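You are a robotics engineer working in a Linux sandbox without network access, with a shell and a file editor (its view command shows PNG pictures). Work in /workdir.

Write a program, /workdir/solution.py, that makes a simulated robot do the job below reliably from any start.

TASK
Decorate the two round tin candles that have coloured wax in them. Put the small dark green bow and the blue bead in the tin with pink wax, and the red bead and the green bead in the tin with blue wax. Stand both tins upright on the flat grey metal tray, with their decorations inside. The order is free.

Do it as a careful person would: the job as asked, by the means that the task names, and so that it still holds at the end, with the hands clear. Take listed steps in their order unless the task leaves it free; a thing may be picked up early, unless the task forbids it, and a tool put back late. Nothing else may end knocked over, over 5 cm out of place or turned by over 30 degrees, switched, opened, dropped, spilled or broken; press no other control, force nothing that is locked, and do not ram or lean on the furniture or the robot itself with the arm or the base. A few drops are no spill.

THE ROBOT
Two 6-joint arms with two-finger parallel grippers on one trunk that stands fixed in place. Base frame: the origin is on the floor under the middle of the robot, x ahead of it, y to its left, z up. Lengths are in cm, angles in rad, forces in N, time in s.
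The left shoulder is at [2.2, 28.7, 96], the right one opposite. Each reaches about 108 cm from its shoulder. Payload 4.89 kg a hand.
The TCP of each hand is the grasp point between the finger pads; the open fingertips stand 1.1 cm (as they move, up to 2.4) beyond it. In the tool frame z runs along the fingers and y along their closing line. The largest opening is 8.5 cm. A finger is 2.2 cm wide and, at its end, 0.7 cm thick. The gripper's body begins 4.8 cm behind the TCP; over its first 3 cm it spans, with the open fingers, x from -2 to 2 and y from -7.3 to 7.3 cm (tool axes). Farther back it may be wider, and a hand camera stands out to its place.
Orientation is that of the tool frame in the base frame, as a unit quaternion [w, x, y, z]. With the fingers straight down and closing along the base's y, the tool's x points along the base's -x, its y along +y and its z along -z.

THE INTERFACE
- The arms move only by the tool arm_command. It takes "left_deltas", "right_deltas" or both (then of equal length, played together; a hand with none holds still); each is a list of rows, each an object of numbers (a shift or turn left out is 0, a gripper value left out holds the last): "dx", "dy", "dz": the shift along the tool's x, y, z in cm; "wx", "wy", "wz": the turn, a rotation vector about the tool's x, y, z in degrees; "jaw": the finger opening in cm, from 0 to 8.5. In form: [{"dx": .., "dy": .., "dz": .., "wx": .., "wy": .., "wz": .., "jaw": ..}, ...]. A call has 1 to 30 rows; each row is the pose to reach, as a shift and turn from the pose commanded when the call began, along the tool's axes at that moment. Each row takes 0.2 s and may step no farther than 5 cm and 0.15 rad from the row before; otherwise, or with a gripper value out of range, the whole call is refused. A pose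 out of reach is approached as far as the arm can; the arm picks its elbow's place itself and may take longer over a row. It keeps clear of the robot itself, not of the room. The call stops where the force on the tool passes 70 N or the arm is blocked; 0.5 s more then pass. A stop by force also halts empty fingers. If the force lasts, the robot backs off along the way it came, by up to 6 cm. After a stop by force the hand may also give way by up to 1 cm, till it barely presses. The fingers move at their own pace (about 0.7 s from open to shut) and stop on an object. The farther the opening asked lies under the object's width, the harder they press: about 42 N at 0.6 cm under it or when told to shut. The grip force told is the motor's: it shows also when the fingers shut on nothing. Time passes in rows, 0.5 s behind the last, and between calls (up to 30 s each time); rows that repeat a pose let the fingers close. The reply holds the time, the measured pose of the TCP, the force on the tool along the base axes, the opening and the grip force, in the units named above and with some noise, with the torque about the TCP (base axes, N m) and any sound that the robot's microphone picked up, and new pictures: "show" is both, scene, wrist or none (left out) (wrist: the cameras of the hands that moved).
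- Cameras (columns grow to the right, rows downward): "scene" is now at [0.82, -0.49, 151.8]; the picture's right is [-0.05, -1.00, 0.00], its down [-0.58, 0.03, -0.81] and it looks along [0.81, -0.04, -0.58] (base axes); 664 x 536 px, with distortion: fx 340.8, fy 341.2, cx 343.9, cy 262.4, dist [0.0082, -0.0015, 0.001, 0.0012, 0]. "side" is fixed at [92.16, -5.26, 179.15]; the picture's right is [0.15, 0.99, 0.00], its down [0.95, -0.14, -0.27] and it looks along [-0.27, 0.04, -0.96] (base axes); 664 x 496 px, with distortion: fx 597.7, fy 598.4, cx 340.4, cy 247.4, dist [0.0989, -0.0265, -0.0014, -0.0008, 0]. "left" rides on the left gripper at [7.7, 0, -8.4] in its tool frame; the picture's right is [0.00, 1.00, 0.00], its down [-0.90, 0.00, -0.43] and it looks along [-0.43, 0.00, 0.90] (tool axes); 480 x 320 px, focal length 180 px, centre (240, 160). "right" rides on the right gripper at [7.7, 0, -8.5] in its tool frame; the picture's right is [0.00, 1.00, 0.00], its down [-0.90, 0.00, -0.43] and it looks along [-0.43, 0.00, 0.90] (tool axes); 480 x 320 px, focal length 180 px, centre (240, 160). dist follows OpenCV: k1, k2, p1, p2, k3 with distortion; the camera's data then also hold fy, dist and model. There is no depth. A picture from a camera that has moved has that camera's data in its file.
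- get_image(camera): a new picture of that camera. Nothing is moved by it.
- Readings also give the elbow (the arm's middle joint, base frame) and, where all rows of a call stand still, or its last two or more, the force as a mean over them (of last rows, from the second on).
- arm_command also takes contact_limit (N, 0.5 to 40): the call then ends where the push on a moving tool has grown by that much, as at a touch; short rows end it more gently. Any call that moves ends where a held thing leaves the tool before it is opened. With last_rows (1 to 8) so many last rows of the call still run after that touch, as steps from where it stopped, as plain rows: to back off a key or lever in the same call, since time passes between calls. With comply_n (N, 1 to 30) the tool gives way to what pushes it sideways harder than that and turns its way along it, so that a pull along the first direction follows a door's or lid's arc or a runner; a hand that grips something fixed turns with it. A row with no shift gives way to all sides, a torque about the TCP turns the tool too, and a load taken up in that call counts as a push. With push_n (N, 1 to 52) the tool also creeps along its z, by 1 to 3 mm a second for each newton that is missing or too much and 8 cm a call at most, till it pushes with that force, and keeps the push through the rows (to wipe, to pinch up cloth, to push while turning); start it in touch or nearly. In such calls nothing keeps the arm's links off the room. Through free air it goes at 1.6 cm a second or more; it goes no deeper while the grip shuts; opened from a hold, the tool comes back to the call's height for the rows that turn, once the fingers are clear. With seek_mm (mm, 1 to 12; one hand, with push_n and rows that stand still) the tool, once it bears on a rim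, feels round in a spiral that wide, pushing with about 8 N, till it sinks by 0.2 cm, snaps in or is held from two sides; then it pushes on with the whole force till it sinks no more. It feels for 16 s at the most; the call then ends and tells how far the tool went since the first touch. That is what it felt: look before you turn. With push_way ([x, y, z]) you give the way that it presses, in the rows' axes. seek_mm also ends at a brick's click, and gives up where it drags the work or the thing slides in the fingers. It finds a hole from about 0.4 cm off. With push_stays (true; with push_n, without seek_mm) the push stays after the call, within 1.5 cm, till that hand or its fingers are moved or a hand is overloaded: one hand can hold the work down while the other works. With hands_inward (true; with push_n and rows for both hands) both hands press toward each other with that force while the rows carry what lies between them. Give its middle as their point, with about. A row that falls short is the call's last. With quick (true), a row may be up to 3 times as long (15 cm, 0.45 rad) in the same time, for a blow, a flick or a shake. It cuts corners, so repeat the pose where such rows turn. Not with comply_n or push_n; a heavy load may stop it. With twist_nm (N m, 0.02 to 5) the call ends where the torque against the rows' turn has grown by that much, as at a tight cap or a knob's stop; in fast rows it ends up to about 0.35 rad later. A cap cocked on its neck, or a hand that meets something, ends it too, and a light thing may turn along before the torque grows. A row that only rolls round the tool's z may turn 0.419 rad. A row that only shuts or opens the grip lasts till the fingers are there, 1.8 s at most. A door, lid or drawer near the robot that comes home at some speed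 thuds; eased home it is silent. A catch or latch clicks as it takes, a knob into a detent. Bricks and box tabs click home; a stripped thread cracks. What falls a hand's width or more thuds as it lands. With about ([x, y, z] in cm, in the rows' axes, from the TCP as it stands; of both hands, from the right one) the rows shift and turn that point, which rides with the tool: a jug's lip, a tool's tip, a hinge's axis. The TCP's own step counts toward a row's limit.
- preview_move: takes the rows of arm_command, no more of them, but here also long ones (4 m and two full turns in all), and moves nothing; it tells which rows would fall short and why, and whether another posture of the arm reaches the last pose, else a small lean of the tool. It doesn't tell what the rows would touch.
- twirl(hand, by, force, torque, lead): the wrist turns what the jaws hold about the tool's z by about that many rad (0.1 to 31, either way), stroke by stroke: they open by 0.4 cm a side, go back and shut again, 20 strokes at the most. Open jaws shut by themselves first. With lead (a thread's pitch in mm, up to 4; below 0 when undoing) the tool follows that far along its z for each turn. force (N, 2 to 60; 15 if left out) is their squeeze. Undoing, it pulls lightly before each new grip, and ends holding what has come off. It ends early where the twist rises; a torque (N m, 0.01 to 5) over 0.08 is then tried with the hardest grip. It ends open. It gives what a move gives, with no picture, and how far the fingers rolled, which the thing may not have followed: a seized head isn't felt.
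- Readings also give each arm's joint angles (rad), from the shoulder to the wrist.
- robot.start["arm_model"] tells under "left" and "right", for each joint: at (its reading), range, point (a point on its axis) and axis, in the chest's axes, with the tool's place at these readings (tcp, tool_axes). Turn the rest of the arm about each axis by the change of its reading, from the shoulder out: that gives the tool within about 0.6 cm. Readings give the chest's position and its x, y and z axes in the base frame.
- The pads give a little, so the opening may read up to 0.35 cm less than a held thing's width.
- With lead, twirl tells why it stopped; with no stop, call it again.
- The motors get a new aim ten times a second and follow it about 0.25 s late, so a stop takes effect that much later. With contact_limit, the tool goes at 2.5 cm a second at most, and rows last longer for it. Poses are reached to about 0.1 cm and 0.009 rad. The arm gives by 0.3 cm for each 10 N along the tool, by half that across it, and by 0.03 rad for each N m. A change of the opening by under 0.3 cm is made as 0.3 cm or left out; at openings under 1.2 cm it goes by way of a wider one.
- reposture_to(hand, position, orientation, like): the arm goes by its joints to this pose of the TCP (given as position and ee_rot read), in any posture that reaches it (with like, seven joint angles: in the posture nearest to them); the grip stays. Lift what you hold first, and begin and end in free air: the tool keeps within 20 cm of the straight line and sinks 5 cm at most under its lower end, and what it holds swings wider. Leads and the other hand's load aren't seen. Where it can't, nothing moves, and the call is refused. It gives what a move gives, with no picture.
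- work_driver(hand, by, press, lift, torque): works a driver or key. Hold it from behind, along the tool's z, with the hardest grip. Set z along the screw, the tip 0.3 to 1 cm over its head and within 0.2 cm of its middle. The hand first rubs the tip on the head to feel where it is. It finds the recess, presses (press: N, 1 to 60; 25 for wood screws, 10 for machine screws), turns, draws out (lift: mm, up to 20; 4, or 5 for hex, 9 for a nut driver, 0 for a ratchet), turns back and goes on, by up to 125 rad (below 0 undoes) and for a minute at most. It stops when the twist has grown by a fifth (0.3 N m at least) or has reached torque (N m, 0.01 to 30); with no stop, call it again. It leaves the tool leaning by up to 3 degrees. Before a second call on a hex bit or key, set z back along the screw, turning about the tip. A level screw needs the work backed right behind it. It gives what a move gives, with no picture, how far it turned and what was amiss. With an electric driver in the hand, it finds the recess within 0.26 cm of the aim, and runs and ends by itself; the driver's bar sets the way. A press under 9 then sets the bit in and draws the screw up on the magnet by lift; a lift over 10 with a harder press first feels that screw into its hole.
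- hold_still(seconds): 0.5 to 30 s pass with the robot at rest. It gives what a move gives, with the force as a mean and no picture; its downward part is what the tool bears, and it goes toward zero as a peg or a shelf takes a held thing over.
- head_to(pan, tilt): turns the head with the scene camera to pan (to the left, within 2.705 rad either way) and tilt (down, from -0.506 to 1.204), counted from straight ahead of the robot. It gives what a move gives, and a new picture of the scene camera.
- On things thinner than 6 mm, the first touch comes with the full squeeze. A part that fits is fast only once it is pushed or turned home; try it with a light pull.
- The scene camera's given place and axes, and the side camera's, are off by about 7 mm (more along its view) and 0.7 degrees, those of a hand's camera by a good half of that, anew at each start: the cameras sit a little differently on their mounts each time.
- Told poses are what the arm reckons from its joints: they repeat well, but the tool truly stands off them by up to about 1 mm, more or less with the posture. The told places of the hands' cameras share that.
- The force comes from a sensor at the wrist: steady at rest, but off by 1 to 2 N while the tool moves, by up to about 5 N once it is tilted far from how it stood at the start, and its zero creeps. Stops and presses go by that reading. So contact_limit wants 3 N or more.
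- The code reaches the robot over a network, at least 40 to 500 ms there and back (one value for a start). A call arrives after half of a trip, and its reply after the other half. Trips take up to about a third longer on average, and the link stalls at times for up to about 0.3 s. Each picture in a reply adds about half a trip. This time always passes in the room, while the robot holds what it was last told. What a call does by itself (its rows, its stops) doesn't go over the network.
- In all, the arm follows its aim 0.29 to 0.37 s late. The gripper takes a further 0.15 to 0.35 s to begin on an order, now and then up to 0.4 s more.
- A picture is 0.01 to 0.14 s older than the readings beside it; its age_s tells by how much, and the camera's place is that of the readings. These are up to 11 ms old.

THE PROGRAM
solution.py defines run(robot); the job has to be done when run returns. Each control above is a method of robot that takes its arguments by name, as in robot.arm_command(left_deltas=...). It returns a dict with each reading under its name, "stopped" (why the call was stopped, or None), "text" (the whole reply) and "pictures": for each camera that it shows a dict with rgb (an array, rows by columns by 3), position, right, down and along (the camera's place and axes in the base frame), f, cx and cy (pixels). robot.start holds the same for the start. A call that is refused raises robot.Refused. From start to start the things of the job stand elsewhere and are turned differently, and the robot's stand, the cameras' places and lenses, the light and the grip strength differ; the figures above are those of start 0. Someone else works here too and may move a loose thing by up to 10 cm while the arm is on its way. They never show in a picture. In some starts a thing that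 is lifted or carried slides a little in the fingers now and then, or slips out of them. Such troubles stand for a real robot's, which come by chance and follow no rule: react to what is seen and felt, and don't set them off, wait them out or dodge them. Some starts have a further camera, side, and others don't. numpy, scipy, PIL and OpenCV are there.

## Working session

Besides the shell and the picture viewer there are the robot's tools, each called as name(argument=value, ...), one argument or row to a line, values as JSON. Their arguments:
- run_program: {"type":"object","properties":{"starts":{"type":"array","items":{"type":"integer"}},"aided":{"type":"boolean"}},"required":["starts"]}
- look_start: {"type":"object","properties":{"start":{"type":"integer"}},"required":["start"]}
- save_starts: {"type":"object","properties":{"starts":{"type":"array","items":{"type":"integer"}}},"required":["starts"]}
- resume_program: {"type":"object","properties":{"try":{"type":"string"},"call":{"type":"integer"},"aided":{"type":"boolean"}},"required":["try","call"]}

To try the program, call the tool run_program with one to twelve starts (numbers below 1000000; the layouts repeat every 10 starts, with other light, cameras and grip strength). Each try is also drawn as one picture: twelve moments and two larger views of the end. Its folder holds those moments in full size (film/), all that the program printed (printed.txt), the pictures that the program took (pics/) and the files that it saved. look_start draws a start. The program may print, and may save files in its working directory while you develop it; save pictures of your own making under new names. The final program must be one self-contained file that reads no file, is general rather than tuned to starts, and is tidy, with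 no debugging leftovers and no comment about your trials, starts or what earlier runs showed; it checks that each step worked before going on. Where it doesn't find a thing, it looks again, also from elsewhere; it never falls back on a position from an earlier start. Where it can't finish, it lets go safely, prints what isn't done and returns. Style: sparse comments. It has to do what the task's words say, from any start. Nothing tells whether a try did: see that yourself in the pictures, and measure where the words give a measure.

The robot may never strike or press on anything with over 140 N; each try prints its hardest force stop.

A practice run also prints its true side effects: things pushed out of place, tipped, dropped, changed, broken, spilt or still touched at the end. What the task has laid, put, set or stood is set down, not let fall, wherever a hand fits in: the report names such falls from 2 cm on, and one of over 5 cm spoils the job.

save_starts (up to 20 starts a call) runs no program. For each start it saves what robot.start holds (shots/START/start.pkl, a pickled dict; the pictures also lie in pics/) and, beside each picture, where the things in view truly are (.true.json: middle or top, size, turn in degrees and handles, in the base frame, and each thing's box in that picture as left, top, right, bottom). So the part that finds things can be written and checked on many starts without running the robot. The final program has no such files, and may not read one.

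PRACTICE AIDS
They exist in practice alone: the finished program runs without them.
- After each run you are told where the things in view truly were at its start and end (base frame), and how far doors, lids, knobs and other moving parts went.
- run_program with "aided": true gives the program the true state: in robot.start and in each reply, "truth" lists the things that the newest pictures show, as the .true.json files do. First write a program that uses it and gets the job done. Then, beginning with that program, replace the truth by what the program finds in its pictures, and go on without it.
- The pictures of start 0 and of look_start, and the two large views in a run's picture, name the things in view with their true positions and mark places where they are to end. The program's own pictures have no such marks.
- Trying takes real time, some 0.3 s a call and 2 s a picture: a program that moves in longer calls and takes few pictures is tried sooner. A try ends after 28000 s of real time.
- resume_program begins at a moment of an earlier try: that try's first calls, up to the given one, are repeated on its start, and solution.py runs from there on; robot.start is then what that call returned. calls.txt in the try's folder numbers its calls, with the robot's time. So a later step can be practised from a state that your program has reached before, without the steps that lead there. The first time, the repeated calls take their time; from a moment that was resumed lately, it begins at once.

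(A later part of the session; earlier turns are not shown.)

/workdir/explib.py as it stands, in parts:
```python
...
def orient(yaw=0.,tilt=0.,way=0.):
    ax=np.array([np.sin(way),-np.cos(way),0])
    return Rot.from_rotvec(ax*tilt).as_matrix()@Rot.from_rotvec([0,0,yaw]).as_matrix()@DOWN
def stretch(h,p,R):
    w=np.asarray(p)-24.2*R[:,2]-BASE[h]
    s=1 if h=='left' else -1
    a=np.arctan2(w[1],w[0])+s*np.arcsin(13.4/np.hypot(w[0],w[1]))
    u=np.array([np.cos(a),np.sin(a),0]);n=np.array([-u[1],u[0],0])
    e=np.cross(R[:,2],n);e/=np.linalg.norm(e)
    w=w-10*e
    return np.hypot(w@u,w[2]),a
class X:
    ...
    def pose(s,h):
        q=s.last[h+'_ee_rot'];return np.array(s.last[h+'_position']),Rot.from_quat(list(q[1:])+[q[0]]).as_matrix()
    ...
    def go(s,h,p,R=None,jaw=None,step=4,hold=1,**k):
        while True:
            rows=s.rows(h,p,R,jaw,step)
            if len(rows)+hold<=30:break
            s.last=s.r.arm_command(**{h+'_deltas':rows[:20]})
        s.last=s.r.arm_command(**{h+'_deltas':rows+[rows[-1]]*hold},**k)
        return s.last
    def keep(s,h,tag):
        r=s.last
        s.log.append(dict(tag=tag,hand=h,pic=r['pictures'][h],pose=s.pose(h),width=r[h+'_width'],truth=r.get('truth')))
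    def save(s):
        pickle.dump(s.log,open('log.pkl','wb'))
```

run_program(
  starts=[0,1],
  aided=true,
)

```text
start 0: the program ran to its end; ended at 422 s after 188 calls; force stops 0; side effects: cooling tray was pushed out of place; picture: runs/003_start0/film.png
truly, at the start (base frame, cm): green resin bow middle [66.3, -9.6, 75.2], turned 121.0 degrees; candle tin middle [90.2, 1.7, 76.3], turned 45.0 degrees; blue glass bead middle [73.8, -14.9, 75.7], turned 53.0 degrees; cooling tray middle [73.5, 31.2, 75.6], turned -63.0 degrees; red glass bead middle [71.2, 5.5, 75.7], turned 115.0 degrees; candle tin middle [82.3, -33.3, 76.3], turned 172.0 degrees; green glass bead middle [85.4, -22.4, 75.6], turned -16.0 degrees; cream glass bead middle [78.0, -25.0, 75.5], turned -90.0 degrees
truly, at the end (base frame, cm): green resin bow middle [77.6, 30.3, 76.4], turned -108.0 degrees; candle tin middle [78.0, 29.4, 76.7], turned 86.0 degrees; blue glass bead middle [79.0, 29.2, 76.5], turned 108.0 degrees; cooling tray middle [75.3, 25.4, 75.6], turned -37.0 degrees; red glass bead middle [75.1, 16.6, 76.4], turned 130.0 degrees; candle tin middle [74.3, 17.7, 76.7], turned -100.0 degrees; green glass bead middle [73.9, 18.7, 76.4], turned 61.0 degrees; kitchen scale tare button middle [93.9, 27.5, 76.9], slid to -0.0 (shut 0.0, open 0.2); glue gun plug middle [101.3, 3.3, 75.7], turned -70.0 degrees; kitchen scale middle [102.5, 33.0, 75.9], turned -90.0 degrees; glue gun cord middle [107.6, -7.7, 76.3]; power strip middle [110.4, -9.2, 76.5], turned -95.0 degrees; cream glass bead middle [78.0, -25.0, 75.5], turned -90.0 degrees; glue gun middle [117.2, -2.9, 78.0], turned -104.0 degrees
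truly, parts that move: kitchen scale tare button slides from 0 (shut) to 2 (open) mm: -0 at the start, -0 to -0 on the way, -0 at the end; orange socket button slides from 0 (shut) to 3 (open) mm: -0 at the start, -0 to -0 on the way, -0 at the end; red socket button slides from 0 (shut) to 3 (open) mm: -0 at the start, -0 to -0 on the way, -0 at the end; hot plate dial turns from 0 (shut) to 243 (open) degrees: 0 at the start, 0 to 0 on the way, 0 at the end; blue socket button slides from 0 (shut) to 3 (open) mm: -0 at the start, -0 to -0 on the way, -0 at the end; green socket button slides from 0 (shut) to 3 (open) mm: -0 at the start, -0 to -0 on the way, -0 at the end; yellow socket button slides from 0 (shut) to 3 (open) mm: -0 at the start, -0 to -0 on the way, -0 at the end
   moved bow [77.9 34.5 76.4] [77.6 30.3 76.4] 90 look blueT
   moved blue [79.1 32.9 76.5] [79.  29.2 76.5] 31 look blueT
   moved tray [73.5 31.1 75.6] [75.3 25.4 75.6] 0 look blueT
   moved red [68.8 25.  76.4] [75.  16.7 76.5] 109 look blueT
   moved green [70.1 26.9 76.4] [74.  18.7 76.4] 66 look blueT
PUT blueT [ 84.6 -33.7  76.3] aim [69.04496738 28.9300475  75.6       ]
down blueT tilt 0 332.0 [84.57, -33.66, 77.21] 7.65 0.1 [0.1, 0.5, 0.7] None None
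shut 334.0 [84.57, -33.67, 77.21] 4.64 0.0 [0.2, 0.0, 0.4] None None
lift 335.8 [84.57, -33.76, 80.52] 4.64 0.1 [-0.1, -0.2, 0.9] None None
down blueT tilt 0 342.4 [84.6, -33.73, 77.25] 7.65 0.1 [0.2, 0.4, 0.5] None None
shut 344.5 [84.6, -33.73, 77.26] 4.61 0.0 [-0.2, -0.1, 0.4] None None
lift 346.3 [84.62, -33.66, 80.58] 4.64 0.1 [-0.4, -0.1, -0.2] None None
down blueT tilt 0 352.2 [84.65, -33.76, 77.28] 7.6 0.1 [-0.6, 0.2, 0.6] None None
shut 354.3 [84.66, -33.76, 77.29] 4.61 0.1 [-0.2, 0.4, 0.6] None None
lift 356.1 [84.57, -33.65, 80.51] 4.64 0.1 [-0.1, -0.1, -0.3] None None
down blueT tilt 0 362.9 [84.63, -33.78, 77.26] 7.65 0.0 [0.1, 0.4, 0.4] None None
shut 364.9 [84.62, -33.78, 77.27] 4.61 0.0 [-0.2, 0.7, 0.9] None None
lift 366.7 [84.58, -33.66, 80.51] 4.64 0.1 [-0.2, 0.2, -0.5] None None
down blueT tilt 0 373.6 [84.71, -33.66, 77.25] 7.65 0.1 [0.2, -0.4, 0.5] None None
shut 375.6 [84.69, -33.66, 77.25] 4.64 0.1 [-0.4, -0.3, 0.5] None None
lift 377.4 [84.56, -33.74, 80.49] 4.64 0.2 [-0.7, -0.4, 0.3] None None
down blueT tilt 0 383.5 [84.57, -33.7, 77.23] 7.65 0.0 [-0.6, 0.7, 0.9] None None
shut 385.6 [84.56, -33.7, 77.23] 4.64 0.0 [-0.8, 0.2, 0.2] None None
lift 387.4 [84.58, -33.7, 80.54] 4.64 0.0 [-0.5, 0.0, -0.1] None None
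down blueT tilt 0 394.2 [84.63, -33.73, 77.22] 7.65 0.0 [-0.3, -0.4, 0.8] None None
shut 396.3 [84.64, -33.73, 77.24] 4.64 0.1 [-1.1, -0.1, 0.6] None None
lift 398.1 [84.61, -33.73, 80.51] 4.64 0.1 [-0.1, 0.0, 0.0] None None
down blueT tilt 0 404.9 [84.69, -33.7, 77.25] 7.65 0.1 [-0.7, 0.3, 0.1] None None
shut 407.0 [84.69, -33.7, 77.26] 4.64 0.1 [-0.7, 0.2, 0.6] None None
lift 408.8 [84.58, -33.67, 80.47] 4.64 0.0 [0.0, 0.0, 0.1] None None
down blueT tilt 0 414.9 [84.57, -33.74, 77.23] 7.65 0.1 [-0.7, -0.2, 0.8] None None
shut 417.0 [84.56, -33.74, 77.24] 4.64 0.0 [-0.5, 0.1, 0.6] None None
lift 418.8 [84.6, -33.75, 80.49] 4.64 0.1 [-0.4, 0.7, 0.0] None None
   moved pinkT [70.   4.1 76.3] [78.  29.4 76.7] 0 end
   moved blueT [ 84.6 -33.7  76.3] [74.3 17.7 76.7] 0 end

start 1: the program ran to its end; ended at 506 s after 192 calls; force stops 0; side effects: none; picture: runs/003_start1/film.png
truly, at the start (base frame, cm): green resin bow middle [89.9, 16.2, 75.2], turned 41.0 degrees; candle tin middle [77.6, -6.7, 76.3], turned 34.0 degrees; blue glass bead middle [69.7, -19.5, 75.7], turned -127.0 degrees; cooling tray middle [71.2, 32.9, 75.6], turned 168.0 degrees; red glass bead middle [63.1, 2.7, 75.7], turned 25.0 degrees; candle tin middle [83.9, -29.1, 76.3], turned -151.0 degrees; green glass bead middle [72.0, -13.6, 75.6], turned -42.0 degrees; cream glass bead middle [73.0, -25.0, 75.5], turned -90.0 degrees; hot plate dial middle [97.5, -47.1, 77.8], turned to 0.0 degrees (shut 0.0, open 243.0); blue socket button middle [102.6, -20.8, 78.1], slid to -0.0 (shut 0.0, open 0.3); steel melting pot middle [101.9, -42.1, 85.0], turned -97.0 degrees; yellow socket button middle [103.1, -15.2, 78.1], slid to -0.0 (shut 0.0, open 0.3); hot plate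 plug middle [106.2, -23.0, 79.1], turned -95.0 degrees
truly, at the end (base frame, cm): green resin bow middle [70.7, 38.5, 76.4], turned -17.0 degrees; candle tin middle [71.7, 38.9, 76.7], turned 65.0 degrees; blue glass bead middle [72.1, 39.7, 76.5], turned -98.0 degrees; cooling tray middle [70.6, 34.0, 75.6], turned 167.0 degrees; red glass bead middle [69.7, 25.2, 76.5], turned 37.0 degrees; candle tin middle [70.7, 25.5, 76.7], turned -115.0 degrees; green glass bead middle [71.6, 25.8, 76.4], turned -7.0 degrees; kitchen scale tare button middle [88.9, 27.5, 76.9], slid to -0.0 (shut 0.0, open 0.2); glue gun plug middle [96.3, 3.2, 75.7], turned -70.0 degrees; kitchen scale middle [97.5, 33.0, 75.9], turned -90.0 degrees; orange socket button middle [104.4, 1.7, 78.1], slid to -0.0 (shut 0.0, open 0.3); red socket button middle [104.0, -3.9, 78.1], slid to -0.0 (shut 0.0, open 0.3); glue gun cord middle [102.6, -7.7, 76.3]; green socket button middle [103.5, -9.6, 78.1], slid to -0.0 (shut 0.0, open 0.3); glue gun middle [112.2, -2.9, 78.0], turned -104.0 degrees; power strip middle [105.4, -9.2, 76.5], turned -95.0 degrees
truly, parts that move: hot plate dial turns from 0 (shut) to 243 (open) degrees: 0 at the start, 0 to 0 on the way, 0 at the end; blue socket button slides from 0 (shut) to 3 (open) mm: -0 at the start, -0 to -0 on the way, -0 at the end; yellow socket button slides from 0 (shut) to 3 (open) mm: -0 at the start, -0 to -0 on the way, -0 at the end; kitchen scale tare button slides from 0 (shut) to 2 (open) mm: -0 at the start, -0 to -0 on the way, -0 at the end; orange socket button slides from 0 (shut) to 3 (open) mm: -0 at the start, -0 to -0 on the way, -0 at the end; red socket button slides from 0 (shut) to 3 (open) mm: -0 at the start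, -0 to -0 on the way, -0 at the end; green socket button slides from 0 (shut) to 3 (open) mm: -0 at the start, -0 to -0 on the way, -0 at the end
  moved blue [72.6 38.7 76.5] [72.1 39.8 76.5] 34 touch blueT
   moved tray [71.2 32.9 75.6] [70.5 34.1 75.6] 0 touch blueT
   moved red [73.1 20.3 79.3] [69.2 25.3 76.9] 40 touch blueT
   moved green [74.7 21.  79.2] [70.7 26.2 76.8] 39 touch blueT
   moved red [69.2 25.3 76.9] [69.6 25.4 76.5] 33 left blueT
   moved green [70.7 26.2 76.8] [71.5 25.9 76.4] 34 left blueT
PUT blueT [ 84.7 -29.1  76.3] aim [70.16044155 28.009262   75.6       ]
down blueT tilt 0 397.1 [84.72, -29.05, 77.19] 7.64 0.0 [-0.1, 1.0, -0.2] None None
shut 399.6 [84.69, -29.06, 77.17] 4.63 0.1 [0.5, 0.6, 0.5] None None
lift 401.7 [84.72, -29.1, 80.55] 4.63 0.0 [0.5, 0.7, -1.1] None None
down blueT tilt 0 409.2 [84.75, -29.07, 77.21] 7.64 0.1 [0.1, 0.4, 0.1] None None
shut 411.7 [84.77, -29.08, 77.23] 4.63 0.0 [0.2, 0.6, 0.0] None None
lift 413.8 [84.66, -29.11, 80.52] 4.63 0.1 [0.1, 0.5, -0.5] None None
down blueT tilt 0 421.9 [84.75, -29.02, 77.14] 7.64 0.1 [-0.4, -0.1, 0.4] None None
shut 424.4 [84.75, -29.02, 77.15] 4.63 0.0 [0.0, 0.0, 0.3] None None
lift 426.5 [84.64, -29.1, 80.55] 4.63 0.1 [-0.6, 0.3, -0.9] None None
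down blueT tilt 0 434.4 [84.7, -29.15, 77.24] 7.64 0.1 [-0.1, -0.1, 0.4] None None
shut 436.9 [84.71, -29.16, 77.26] 4.63 0.1 [0.0, -0.1, 0.0] None None
lift 438.9 [84.67, -29.05, 80.46] 4.63 0.1 [0.6, 0.0, -0.1] None None
down blueT tilt 0 447.1 [84.74, -29.11, 77.22] 7.64 0.0 [0.6, 0.0, 0.3] None None
shut 449.6 [84.74, -29.12, 77.23] 4.63 0.0 [0.3, 0.2, 0.2] None None
lift 451.7 [84.68, -29.02, 80.55] 4.63 0.0 [0.6, 0.0, -1.1] None None
down blueT tilt 0 459.6 [84.74, -29.12, 77.27] 7.64 0.1 [0.3, 0.6, 0.0] None None
shut 462.1 [84.74, -29.12, 77.28] 4.63 0.0 [0.1, 0.2, 0.1] None None
lift 464.2 [84.69, -29.08, 80.45] 4.63 0.0 [0.6, 0.0, -1.2] None None
down blueT tilt 0 472.4 [84.7, -29.06, 77.26] 7.64 0.0 [0.5, 0.2, -0.1] None None
shut 474.8 [84.76, -29.07, 77.32] 4.63 0.0 [0.0, 0.1, -0.2] None None
lift 476.9 [84.65, -29.05, 80.51] 4.63 0.0 [0.4, 0.7, -0.8] None None
down blueT tilt 0 484.5 [84.71, -29.05, 77.23] 7.64 0.0 [0.0, 0.0, 0.2] None None
shut 487.0 [84.71, -29.06, 77.24] 4.63 0.1 [0.3, 0.3, 0.3] None None
lift 489.1 [84.69, -29.12, 80.58] 4.63 0.1 [0.4, 0.6, -1.0] None None
down blueT tilt 0 496.5 [84.77, -29.12, 77.21] 7.64 0.1 [0.2, 0.6, -0.1] None None
shut 499.1 [84.77, -29.13, 77.22] 4.63 0.1 [0.0, 0.5, -0.2] None None
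lift 501.3 [84.65, -29.0, 80.51] 4.63 0.2 [0.1, 0.5, -1.2] None None
   moved blueT [ 84.7 -29.1  76.3] [70.7 25.5 76.7] 0 end
```

```bash
cd /workdir; grep -v "^{" runs/003_start0/printed.txt | head -118 | cut -c1-210
```

```text
   moved tray [73.5 31.2 75.6] [123.   37.5  76.3] 0 survey
   moved tray [123.   37.5  76.3] [73.5 31.2 75.6] 0 survey
down bow tilt 0 39.2 [66.28, -9.61, 77.37] 3.23 0.1 [-0.6, 0.2, 1.6] None None
shut 41.3 [66.31, -9.61, 77.46] 1.25 41.8 [-0.1, -0.1, 3.1] None None
   moved bow [66.3 -9.6 75.2] [66.3 -9.6 78.3] 0 lift bow
lift 43.1 [66.25, -9.64, 80.48] 1.25 41.8 [-0.4, -0.1, 0.1] None None
   moved bow [66.3 -9.6 78.3] [93.1  0.8 78.3] 10 carry bow
carry 47.1 [92.69, 0.82, 80.5] 1.25 41.8 [-0.5, -0.2, -0.5] None None
   moved bow [93.1  0.8 78.3] [89.5  2.  78.4] 10 over bow
lower 50.4 [89.12, 2.04, 79.27] 1.25 41.9 [-1.1, -0.4, 0.3] None None
touch 53.1 [89.08, 2.03, 78.7] 1.25 42.2 [-1.2, -0.3, 1.3] stopped in row 10 (left hand): the force on the tool changed by as much as was asked; the commanded pose now lies on the row's line, as far along as th
   moved bow [89.5  2.  78.4] [89.5  2.  76.5] 10 touch bow
   moved bow [89.5  2.  76.5] [88.9  2.1 80.7] 39 left bow
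   moved bow [88.9  2.1 80.7] [89.2  2.7 76.2] 90 look bow
PUT bow [89.2  2.7 76.2] aim [90.2  1.7 76.3]
down blue tilt 0 68.2 [73.78, -14.93, 77.38] 3.01 0.0 [-0.4, -0.3, 0.8] None None
shut 70.2 [73.81, -14.9, 77.46] 1.36 41.9 [0.2, 0.3, 2.8] None None
   moved blue [ 73.8 -14.9  75.7] [ 73.8 -14.9  78.8] 1 lift blue
lift 72.0 [73.76, -14.89, 80.62] 1.36 41.7 [-0.4, 0.3, 0.1] None None
   moved blue [ 73.8 -14.9  78.8] [93.   0.9 78.9] 10 carry blue
carry 75.7 [92.61, 0.96, 80.71] 1.36 41.7 [-0.5, -0.6, 0.5] None None
   moved blue [93.   0.9 78.9] [90.9  1.5 78.9] 10 over blue
lower 79.0 [90.55, 1.58, 79.21] 1.36 41.3 [-0.1, -0.1, 0.2] None None
touch 82.5 [90.6, 1.53, 78.27] 1.36 41.5 [-1.0, -0.4, 1.6] stopped in row 14 (left hand): the force on the tool changed by as much as was asked; the commanded pose now lies on the row's line, as far along as th
   moved blue [90.9  1.5 78.9] [90.9  1.5 76.5] 10 touch blue
   moved bow [89.3  2.7 76.2] [89.6  2.6 80.6] 90 left blue
   moved blue [90.9  1.5 76.5] [91.3  1.3 80.4] 0 left blue
   moved bow [89.6  2.6 80.6] [93.   1.8 76. ] 90 look blue
   moved pinkT [90.2  1.7 76.3] [93.4  0.7 76.3] 0 look blue
   moved blue [91.3  1.3 80.4] [94.3 -0.2 76.2] 33 look blue
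PUT blue [94.4 -0.2 76.1] aim [90.1  1.7 76.3]
down red tilt 0 104.9 [71.25, 5.48, 77.33] 2.96 0.0 [-0.4, -0.2, 0.9] None None
shut 107.0 [71.25, 5.49, 77.34] 1.41 42.0 [-0.5, -0.1, 1.0] None None
   moved red [71.2  5.5 75.7] [71.2  5.4 79.1] 2 lift red
lift 108.8 [71.22, 5.55, 80.73] 1.41 42.1 [0.0, 0.4, 0.2] None None
   moved red [71.2  5.4 79.1] [ 85.2 -33.6  79. ] 2 carry red
carry 114.0 [85.25, -33.54, 80.72] 1.41 41.5 [-1.2, 0.9, 0.4] None None
   moved red [ 85.2 -33.6  79. ] [ 81.4 -33.3  79. ] 2 over red
lower 117.5 [81.52, -33.22, 79.35] 1.41 41.6 [-0.7, 0.1, 1.0] None None
touch 120.9 [81.5, -33.21, 78.2] 1.41 41.7 [-0.4, 0.1, 1.5] stopped in row 14 (right hand): the force on the tool changed by as much as was asked; the commanded pose now lies on the row's line, as far along as 
   moved red [ 81.4 -33.3  79. ] [ 81.4 -33.3  76.5] 2 touch red
   moved red [ 81.4 -33.3  76.5] [ 80.8 -32.9  80.5] 0 left red
   moved red [ 80.8 -32.9  80.5] [ 80.5 -32.3  76. ] 73 look red
   moved blueT [ 82.2 -33.3  76.3] [ 81.9 -32.9  76.3] 0 look red
PUT red [ 80.5 -32.3  76. ] aim [ 82.3 -33.3  76.3]
down green tilt 0 134.7 [85.4, -22.45, 77.31] 3.04 0.0 [-0.1, 0.0, 0.3] None None
shut 136.7 [85.42, -22.43, 77.34] 1.2 41.8 [0.0, 0.0, 0.7] None None
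   moved green [ 85.4 -22.4  75.6] [ 85.4 -22.4  78.9] 0 lift green
lift 138.5 [85.42, -22.36, 80.75] 1.2 42.3 [0.0, 0.0, 0.0] None None
   moved green [ 85.4 -22.4  78.9] [ 84.9 -33.1  78.9] 0 carry green
carry 140.8 [84.89, -33.11, 80.7] 1.2 42.1 [-0.1, 1.1, 0.3] None None
   moved green [ 84.9 -33.1  78.9] [ 82.7 -32.9  79. ] 1 over green
lower 144.1 [82.7, -32.95, 79.38] 1.2 42.0 [-0.1, 0.5, 0.6] None None
touch 148.2 [82.7, -32.93, 77.99] 1.2 41.6 [-0.4, 0.4, 0.5] stopped in row 17 (right hand): the force on the tool changed by as much as was asked; the commanded pose now lies on the row's line, as far along as 
   moved green [ 82.7 -32.9  79. ] [ 82.7 -33.   76.2] 0 touch green
   moved red [ 80.6 -32.4  76. ] [ 81.1 -32.4  80.5] 73 left green
   moved green [ 82.7 -33.   76.2] [ 83.3 -33.2  80.4] 31 left green
   moved red [ 81.1 -32.4  80.5] [ 83.5 -32.8  76. ] 107 look green
   moved blueT [ 82.  -32.9  76.3] [ 84.6 -33.7  76.3] 0 look green
   moved green [ 83.3 -33.2  80.4] [ 85.5 -33.9  76. ] 30 look green
PUT green [ 85.6 -33.8  76. ] aim [ 81.9 -32.9  76.3]
down pinkT tilt 18 168.5 [93.17, 0.82, 77.5] 7.6 0.0 [-1.1, -0.6, 0.6] None None
shut 170.5 [93.1, 0.81, 77.55] 5.6 35.6 [-0.3, -0.6, 2.5] None None
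   moved bow [93.   1.8 76. ] [93.   1.9 79.2] 89 lift pinkT
   moved blue [94.4 -0.2 76.1] [94.4 -0.1 79.3] 34 lift pinkT
lift 172.3 [93.11, 0.77, 80.74] 5.6 35.9 [-1.3, -0.7, -0.8] None None
   moved bow [93.   1.9 79.2] [80.7 34.7 79.1] 90 carry pinkT
   moved blue [94.4 -0.1 79.3] [81.8 33.2 79.2] 29 carry pinkT
   moved tray [73.5 31.2 75.6] [123.   37.5  76.3] 0 carry pinkT
carry 177.0 [80.42, 33.6, 80.59] 5.6 35.6 [-0.8, -0.9, 0.5] None None
   moved bow [80.7 34.7 79.1] [78.  34.5 79.3] 90 over pinkT
   moved blue [81.8 33.2 79.2] [79.1 33.  79.3] 33 over pinkT
   moved tray [123.   37.5  76.3] [73.5 31.2 75.6] 0 over pinkT
lower 180.9 [77.63, 33.46, 78.34] 5.6 35.8 [-0.5, -0.3, 0.5] None None
touch 183.1 [77.65, 33.45, 77.95] 5.6 35.5 [-1.0, -0.4, 1.1] stopped in row 8 (left hand): the force on the tool changed by as much as was asked; the commanded pose now lies on the row's line, as far along as t
   moved bow [78.  34.5 79.3] [77.9 34.5 76.4] 90 touch pinkT
   moved blue [79.1 33.  79.3] [79.1 33.  76.5] 33 touch pinkT
   moved pinkT [93.4  0.7 76.3] [77.9 33.5 76.7] 0 left pinkT
   moved tray [73.5 31.2 75.6] [123.   37.5  76.3] 0 look pinkT
PUT pinkT [77.9 33.5 76.7] aim [77.95503262 33.4699525  75.6       ]
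   moved tray [123.   37.5  76.3] [73.5 31.2 75.6] 0 look pinkT
   moved tray [73.5 31.2 75.6] [123.   37.5  76.3] 0 look pinkT
   moved tray [123.   37.5  76.3] [73.5 31.2 75.6] 0 hover pinkT
down pinkT tilt 0 194.7 [77.93, 33.5, 77.29] 7.65 0.1 [-0.9, 0.0, 0.6] None None
shut 196.8 [77.94, 33.48, 77.43] 5.6 34.4 [-1.0, -0.2, 2.9] None None
   moved bow [77.9 34.5 76.4] [77.9 34.5 79.4] 90 lift pinkT
   moved pinkT [77.9 33.5 76.7] [77.9 33.5 79.6] 0 lift pinkT
   moved blue [79.1 33.  76.5] [79.  33.  79.4] 34 lift pinkT
lift 198.6 [77.91, 33.49, 80.39] 5.6 33.9 [-0.5, 0.1, 0.0] None None
   moved bow [77.9 34.5 79.4] [73.1  4.  79.4] 90 carry pinkT
   moved blue [79.  33.  79.4] [73.6  2.  79.5] 36 carry pinkT
carry 202.8 [72.7, 2.95, 80.45] 5.6 33.6 [-0.4, 0.6, 0.2] None None
   moved bow [73.1  4.  79.4] [70.4  5.  79.4] 90 over pinkT
   moved blue [73.6  2.  79.5] [70.8  3.1 79.4] 31 over pinkT
lower 206.8 [69.99, 4.03, 77.71] 5.6 33.8 [-0.9, 0.2, -0.1] None None
touch 209.6 [70.02, 4.0, 77.05] 5.6 33.7 [-0.1, 0.0, 0.9] stopped in row 11 (left hand): the force on the tool changed by as much as was asked; the commanded pose now lies on the row's line, as far along as the
   moved bow [70.4  5.  79.4] [70.4  5.  76. ] 90 touch pinkT
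   moved blue [70.8  3.1 79.4] [70.8  3.1 76.1] 31 touch pinkT
   moved pinkT [77.9 33.5 79.6] [70.   4.1 76.3] 0 left pinkT
PUT pinkT [70.   4.1 76.3] aim [70.  4.  0.]
down pinkT tilt 0 221.0 [70.0, 4.1, 77.21] 7.65 0.0 [-0.6, -0.2, 0.6] None None
shut 223.1 [69.99, 4.1, 77.25] 5.6 33.7 [-0.5, 0.2, 1.9] None None
   moved bow [70.4  5.  76. ] [70.4  5.1 79.3] 90 lift pinkT
   moved blue [70.8  3.1 76.1] [70.9  3.1 79.4] 35 lift pinkT
lift 224.9 [69.97, 4.08, 80.54] 5.6 33.8 [-0.9, 0.3, -0.5] None None
   moved bow [70.4  5.1 79.3] [81.  34.7 79.2] 90 carry pinkT
   moved blue [70.9  3.1 79.4] [82.3 33.2 79.3] 31 carry pinkT
   moved tray [73.5 31.2 75.6] [123.   37.5  76.3] 0 carry pinkT
carry 229.1 [81.0, 33.61, 80.47] 5.6 34.3 [-0.5, -0.3, -0.1] None None
   moved bow [81.  34.7 79.2] [78.  34.6 79.3] 90 over pinkT
   moved blue [82.3 33.2 79.3] [79.2 33.  79.4] 32 over pinkT
   moved tray [123.   37.5  76.3] [73.5 31.2 75.6] 0 over pinkT
lower 233.2 [77.89, 33.43, 78.11] 5.6 33.8 [-0.3, -0.5, 0.1] None None
touch 235.3 [77.88, 33.45, 77.67] 5.6 34.4 [-0.9, 0.2, 0.5] stopped in row 7 (left hand): the force on the tool changed by as much as was asked; the commanded pose now lies on the row's line, as far along as th
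   moved bow [78.  34.6 79.3] [77.9 34.5 76.4] 90 touch pinkT
   moved blue [79.2 33.  79.4] [79.1 32.9 76.5] 32 touch pinkT
PUT pinkT [70.   4.1 76.3] aim [77.95503262 33.4699525  75.6       ]
down pinkT tilt 0 248.2 [69.95, 4.11, 77.22] 7.65 0.1 [-0.6, -0.6, 0.5] None None
```

View /workdir/runs/003_start0/film.png

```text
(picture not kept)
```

```bash
cd /workdir; cat > mont.py <<'E'
import pickle,cv2,numpy as np,sys
def mont(ims,out,cols=4):
    ims=list(ims)
    while len(ims)%cols: ims.append(ims[0]*0)
    cv2.imwrite(out,np.vstack([np.hstack(ims[i:i+cols]) for i in range(0,len(ims),cols)]))
E
python3 -c "
from mont import *
L=pickle.load(open('runs/003_start0/log.pkl','rb'))
ims=[]
for i,l in enumerate(L[:50]):
  if l['tag'] in('carry red','over red','touch red','left red','look green','touch green','touch bow','down bow','lift bow','down pinkT','carry pinkT'):
    im=cv2.resize(l['pic']['rgb'][50:290,120:360,::-1],None,fx=1.6,fy=1.6,interpolation=cv2.INTER_CUBIC)
    cv2.putText(im,f'{i} '+l['tag'],(5,20),0,.6,(0,0,255),2);ims.append(im)
mont(ims[:12],'v/a.png')
"; grep -n "blueT" runs/003_start0/printed.txt | sed -n 4,24p | cut -c1-170
```

```text
128:down blueT tilt 0 285.3 [84.6, -33.64, 77.25] 7.6 0.2 [0.2, 0.5, 0.8] None None
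130:   moved red [ 83.5 -32.8  76. ] [ 83.5 -32.8  79.2] 107 lift blueT
131:   moved green [ 85.6 -33.8  76. ] [ 85.5 -33.8  79.2] 32 lift blueT
133:   moved red [ 83.5 -32.8  79.2] [72.7 19.8 79.3] 103 carry blueT
134:   moved green [ 85.5 -33.8  79.2] [74.1 21.7 79.2] 37 carry blueT
136:   moved red [72.7 19.8 79.3] [72.1 20.6 79.3] 107 over blueT
137:   moved green [74.1 21.7 79.2] [73.6 22.4 79.2] 33 over blueT
140:   moved red [72.1 20.6 79.3] [68.7 25.2 76.4] 107 touch blueT
141:   moved green [73.6 22.4 79.2] [70.  27.1 76.4] 33 touch blueT
142:   moved bow [77.9 34.5 76.4] [77.6 30.3 76.4] 90 look blueT
143:   moved blue [79.1 32.9 76.5] [79.  29.2 76.5] 31 look blueT
144:   moved tray [73.5 31.1 75.6] [75.3 25.4 75.6] 0 look blueT
145:   moved red [68.8 25.  76.4] [75.  16.7 76.5] 109 look blueT
146:   moved green [70.1 26.9 76.4] [74.  18.7 76.4] 66 look blueT
147:PUT blueT [ 84.6 -33.7  76.3] aim [69.04496738 28.9300475  75.6       ]
148:down blueT tilt 0 332.0 [84.57, -33.66, 77.21] 7.65 0.1 [0.1, 0.5, 0.7] None None
151:down blueT tilt 0 342.4 [84.6, -33.73, 77.25] 7.65 0.1 [0.2, 0.4, 0.5] None None
154:down blueT tilt 0 352.2 [84.65, -33.76, 77.28] 7.6 0.1 [-0.6, 0.2, 0.6] None None
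157:down blueT tilt 0 362.9 [84.63, -33.78, 77.26] 7.65 0.0 [0.1, 0.4, 0.4] None None
160:down blueT tilt 0 373.6 [84.71, -33.66, 77.25] 7.65 0.1 [0.2, -0.4, 0.5] None None
163:down blueT tilt 0 383.5 [84.57, -33.7, 77.23] 7.65 0.0 [-0.6, 0.7, 0.9] None None
```

View /workdir/v/a.png

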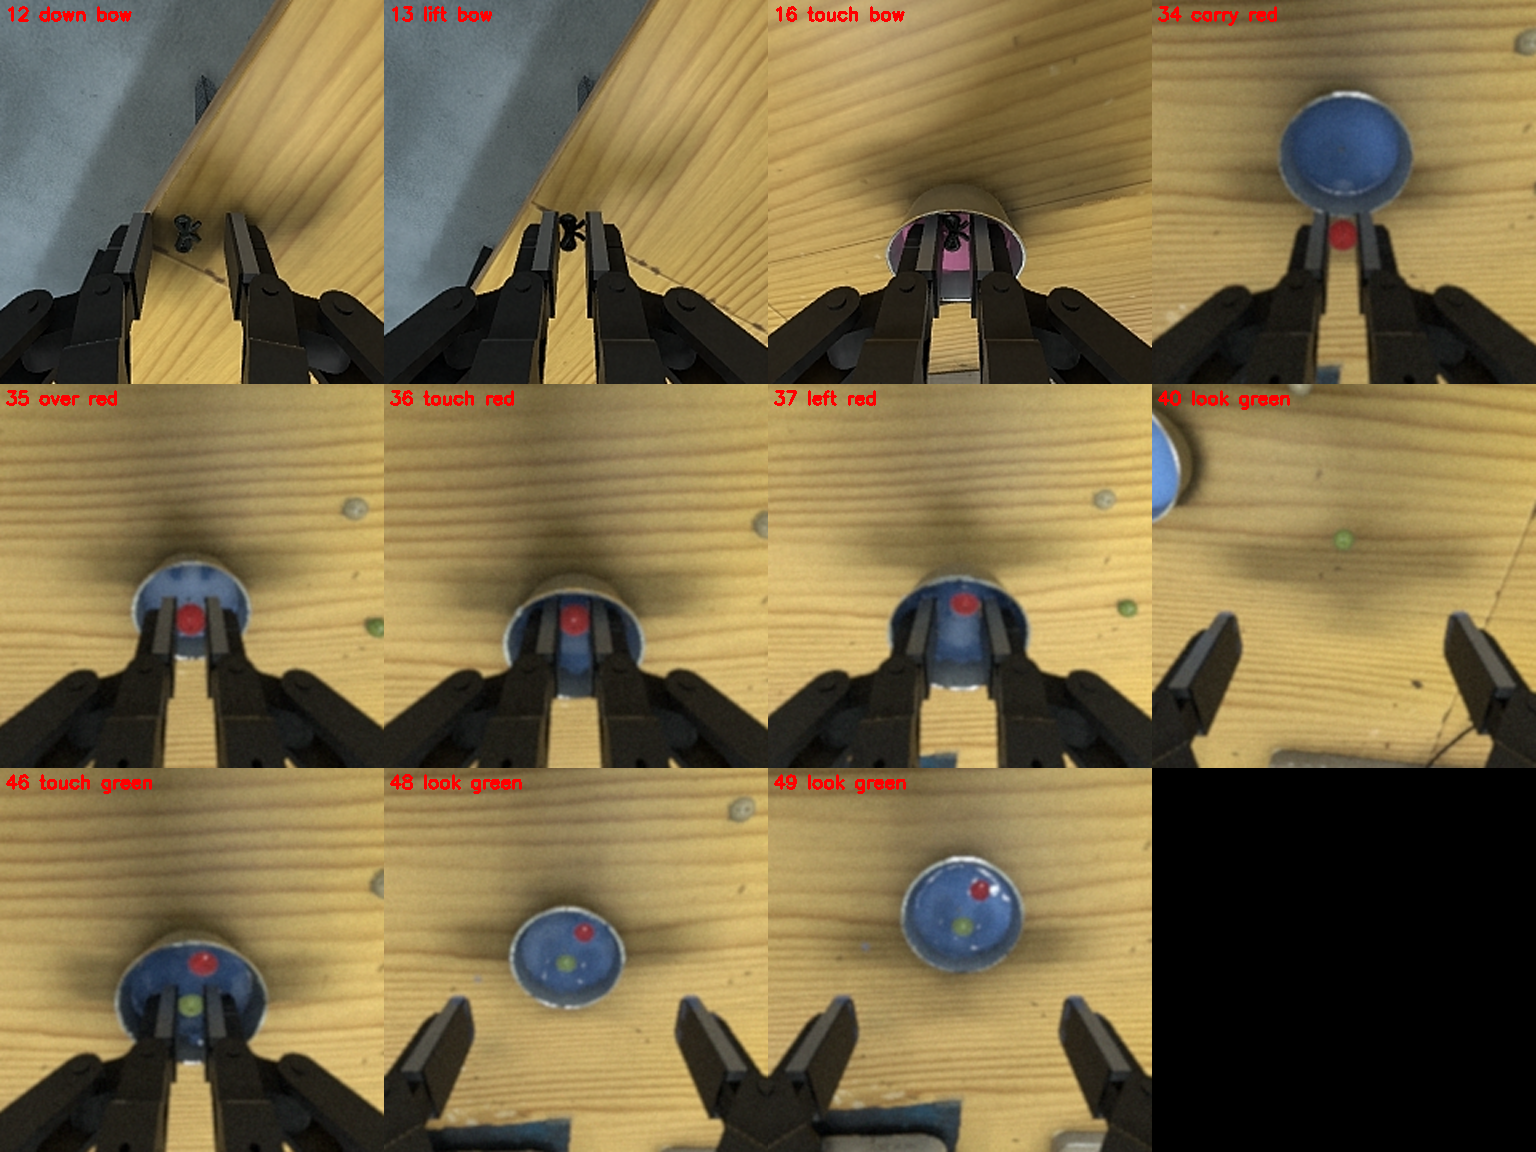

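```bash
cd /workdir; sed -n 128,141p runs/003_start0/printed.txt | cut -c1-400;  grep -E "bow|^(carry|lower|touch)" runs/003_start1/printed.txt | grep -v "^{" | head -24| cut -c1-130; python3 -c "
from mont import *
ims=[]
for s in (0,1):
 L=pickle.load(open(f'runs/003_start{s}/log.pkl','rb'));n=0
 for i,l in enumerate(L):
  if l['tag'] in('left bow','look bow','carry blue','look pinkT','lift pinkT','carry pinkT') and i>12 and n<6:
    n+=1
    im=cv2.resize(l['pic']['rgb'][50:290,120:360,::-1],None,fx=1.6,fy=1.6,interpolation=cv2.INTER_CUBIC)
    cv2.putText(im,f'{i} '+l['tag'],(5,20),0,.6,(0,0,255),2);ims.append(im)
mont(ims[:12],'v/a.png')
"
```

```text
down blueT tilt 0 285.3 [84.6, -33.64, 77.25] 7.6 0.2 [0.2, 0.5, 0.8] None None
shut 287.4 [84.59, -33.65, 77.3] 5.57 34.7 [-0.2, 0.5, 2.6] None None
   moved red [ 83.5 -32.8  76. ] [ 83.5 -32.8  79.2] 107 lift blueT
   moved green [ 85.6 -33.8  76. ] [ 85.5 -33.8  79.2] 32 lift blueT
lift 289.2 [84.6, -33.67, 80.47] 5.57 33.8 [-0.4, 0.2, -0.3] None None
   moved red [ 83.5 -32.8  79.2] [72.7 19.8 79.3] 103 carry blueT
   moved green [ 85.5 -33.8  79.2] [74.1 21.7 79.2] 37 carry blueT
carry 296.6 [73.19, 21.24, 80.48] 5.57 34.4 [-0.3, -0.2, 0.9] None None
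   moved red [72.7 19.8 79.3] [72.1 20.6 79.3] 107 over blueT
   moved green [74.1 21.7 79.2] [73.6 22.4 79.2] 33 over blueT
lower 299.7 [71.74, 23.2, 79.98] 5.57 34.5 [0.0, 0.0, 0.1] None None
touch 318.5 [69.17, 26.65, 77.66] 5.57 34.4 [-0.6, 0.2, 2.0] stopped in row 4 (right hand): the force on the tool changed by as much as was asked; the commanded pose now lies on the row's line, as far along as the tool got None
   moved red [72.1 20.6 79.3] [68.7 25.2 76.4] 107 touch blueT
   moved green [73.6 22.4 79.2] [70.  27.1 76.4] 33 touch blueT
down bow tilt 0 45.9 [89.89, 16.23, 77.4] 3.2 0.0 [-0.6, 0.1, 0.9] None None
   moved bow [89.9 16.2 75.2] [89.8 16.2 78.2] 1 lift bow
   moved bow [89.8 16.2 78.2] [80.1 -7.9 78.3] 1 carry bow
carry 54.8 [80.18, -7.88, 80.61] 1.25 38.9 [0.1, 0.3, -0.1] None None
   moved bow [80.1 -7.9 78.3] [76.9 -6.3 78.3] 1 over bow
lower 59.0 [76.83, -6.39, 79.31] 1.25 38.4 [-0.2, 0.3, 0.1] None None
touch 61.4 [76.85, -6.41, 78.98] 1.25 38.9 [0.1, 0.1, 0.8] stopped in row 7 (left hand): the force on the tool changed by as much 
   moved bow [76.9 -6.3 78.3] [76.8 -6.4 76.6] 0 touch bow
   moved bow [76.8 -6.4 76.6] [76.4 -6.2 76.1] 33 left bow
   moved pinkT [77.6 -6.7 76.3] [77.2 -6.6 76.3] 0 left bow
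PUT bow [76.4 -6.2 76.1] aim [77.6 -6.7 76.3]
carry 91.9 [80.02, -5.66, 80.75] 1.35 39.0 [0.5, -1.4, 0.3] None None
lower 96.1 [77.99, -6.37, 79.31] 1.35 38.8 [0.2, 0.5, 0.2] None None
touch 98.3 [77.99, -6.33, 78.94] 1.35 38.8 [0.3, 0.0, 0.9] stopped in row 7 (right hand): the force on the tool changed by as much
   moved bow [76.4 -6.2 76.1] [76.1 -6.3 76.2] 31 touch blue
   moved bow [76.1 -6.3 76.2] [76.4 -6.5 76. ] 32 left blue
carry 124.4 [86.94, -29.07, 80.79] 1.33 38.5 [0.0, 0.6, 0.3] None None
lower 128.8 [83.14, -29.08, 79.24] 1.33 39.0 [0.7, 0.0, 0.3] None None
touch 132.3 [83.11, -29.07, 78.34] 1.33 38.7 [0.3, -0.4, 1.2] stopped in row 13 (right hand): the force on the tool changed by as 
carry 158.3 [87.3, -28.97, 80.69] 1.2 38.7 [-0.1, 0.4, -0.6] None None
lower 162.5 [85.13, -28.99, 79.44] 1.2 38.7 [0.8, -0.2, -0.1] None None
touch 165.4 [85.12, -28.98, 78.77] 1.2 38.7 [0.1, 0.3, 1.2] stopped in row 10 (right hand): the force on the tool changed by as mu
   moved bow [76.4 -6.5 76. ] [76.5 -6.4 79.2] 32 lift pinkT
   moved bow [76.5 -6.4 79.2] [74.3 37.7 79.3] 32 carry pinkT
```

View /workdir/v/a.png

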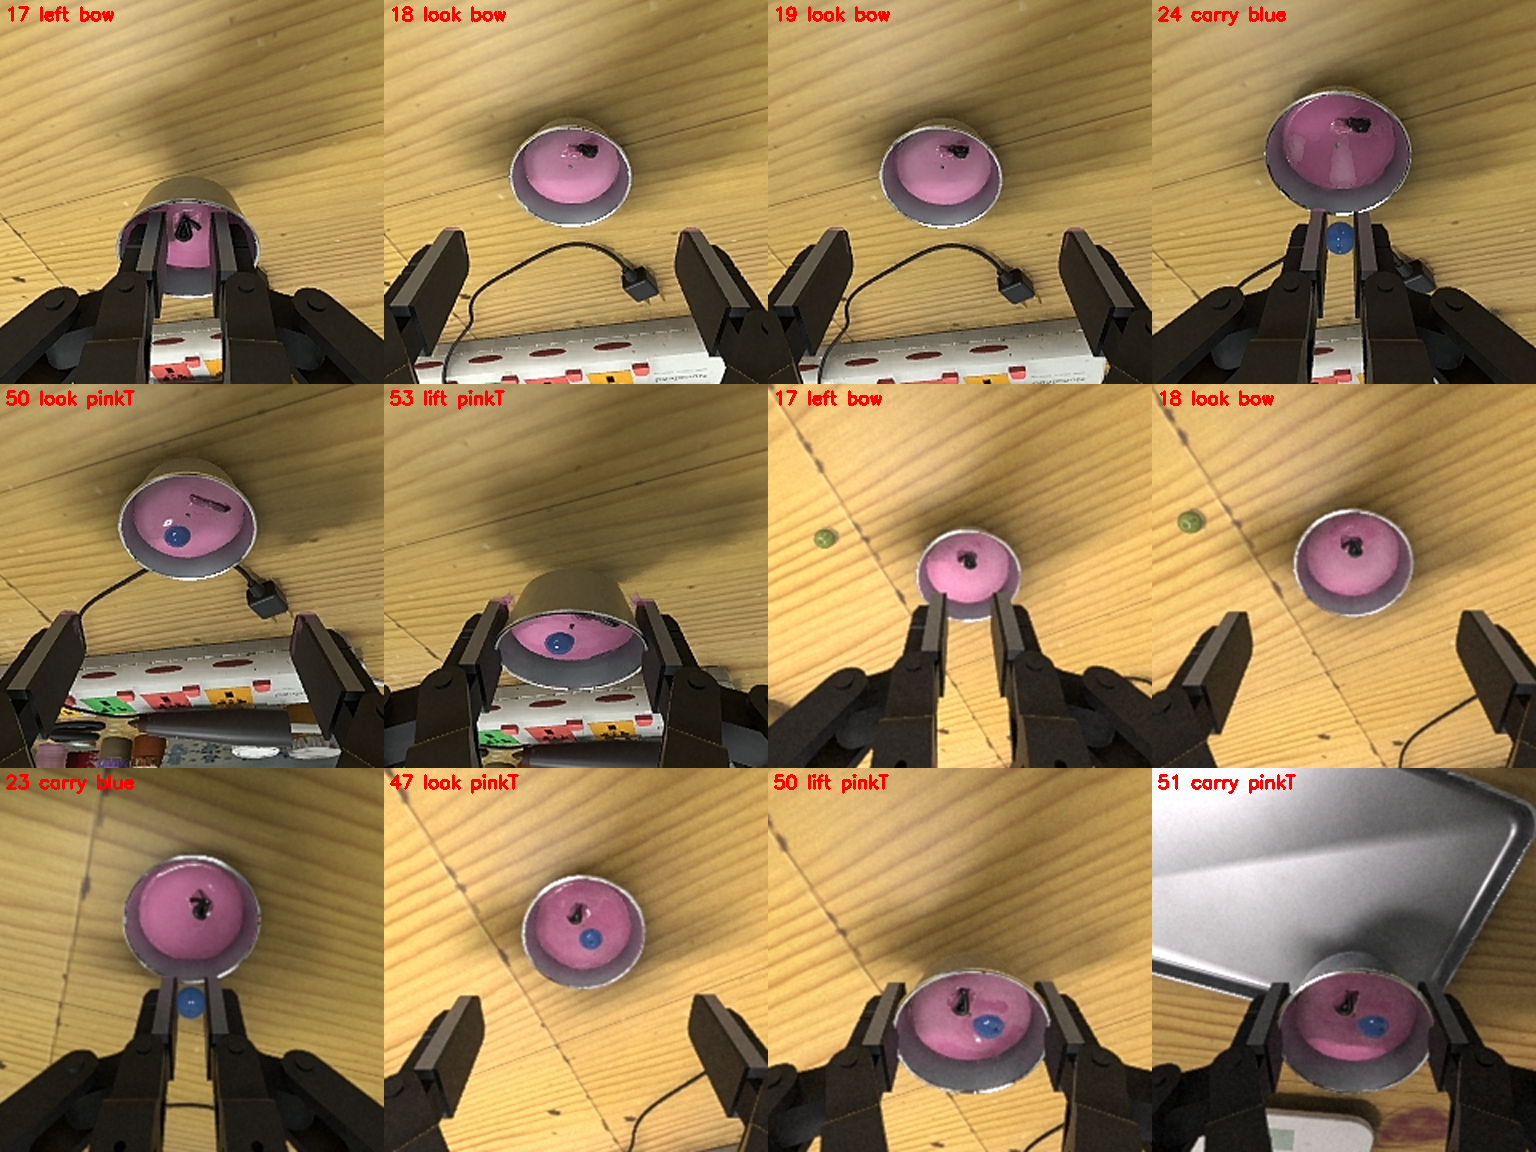

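```bash
cd /workdir; cp solution.py aided1.py; cat explib.py > solution.py; cat >> solution.py <<'E'
def stance(h,p,rel=0,lim=79.5,mx=30):
    for t in range(0,mx+1,2):
        _,a=stretch(h,p,orient());R=orient(a+rel,np.radians(t),a)
        _,a=stretch(h,p,R);R=orient(a+rel,np.radians(t),a)
        if stretch(h,p,R)[0]<lim:return R,t,a
    return None,99,0
PARK={'left':[42,52,100],'right':[42,-52,100]}
def run(robot):
    x=X(robot);K={}
    def upd():
        for t in x.last['truth']:
            n=t['name']
            if 'centre' in t and t['centre'][0]<99 and abs(t['centre'][1])<45 and any(k in n for k in('bead','bow','tin','tray')):K[(n,round(t['centre'][1]/3) if 'tin' in n else 0)]=np.array(t['centre'])
    upd()
    for h in PARK:x.go(h,PARK[h],orient())
    rng=np.random.default_rng(int(robot.start['left_position'][0]*100))
    for h,s in(('left',1),('right',-1)):
        for p in[(66,33*s,93),(83,30*s,94),(83,10*s,94),(66,11*s,93)]:
            r=x.go(h,p,orient(),show='wrist');x.keep(h,'survey');upd()
        x.go(h,[66,11*s,84],orient())
        for n,c in list(K.items()):
            if (c[1]>0)!=(s>0):continue
            _,a=stretch(h,c,orient())
            p=np.r_[c[:2]+2*np.array([np.cos(a),np.sin(a)]),82.5]
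            R,t,a=stance(h,p,rel=rng.uniform(-.7,.7),lim=80.5)
            r=x.go(h,p,R,show='wrist');x.keep(h,'look '+n[0])
            e=np.linalg.norm(x.pose(h)[0]-p)
            if e>.3:print(n,t,e,r['stopped'])
        x.go(h,[66,20*s,90],orient())
        x.go(h,PARK[h],orient())
    x.save()
E
```

```text
(no output)
```

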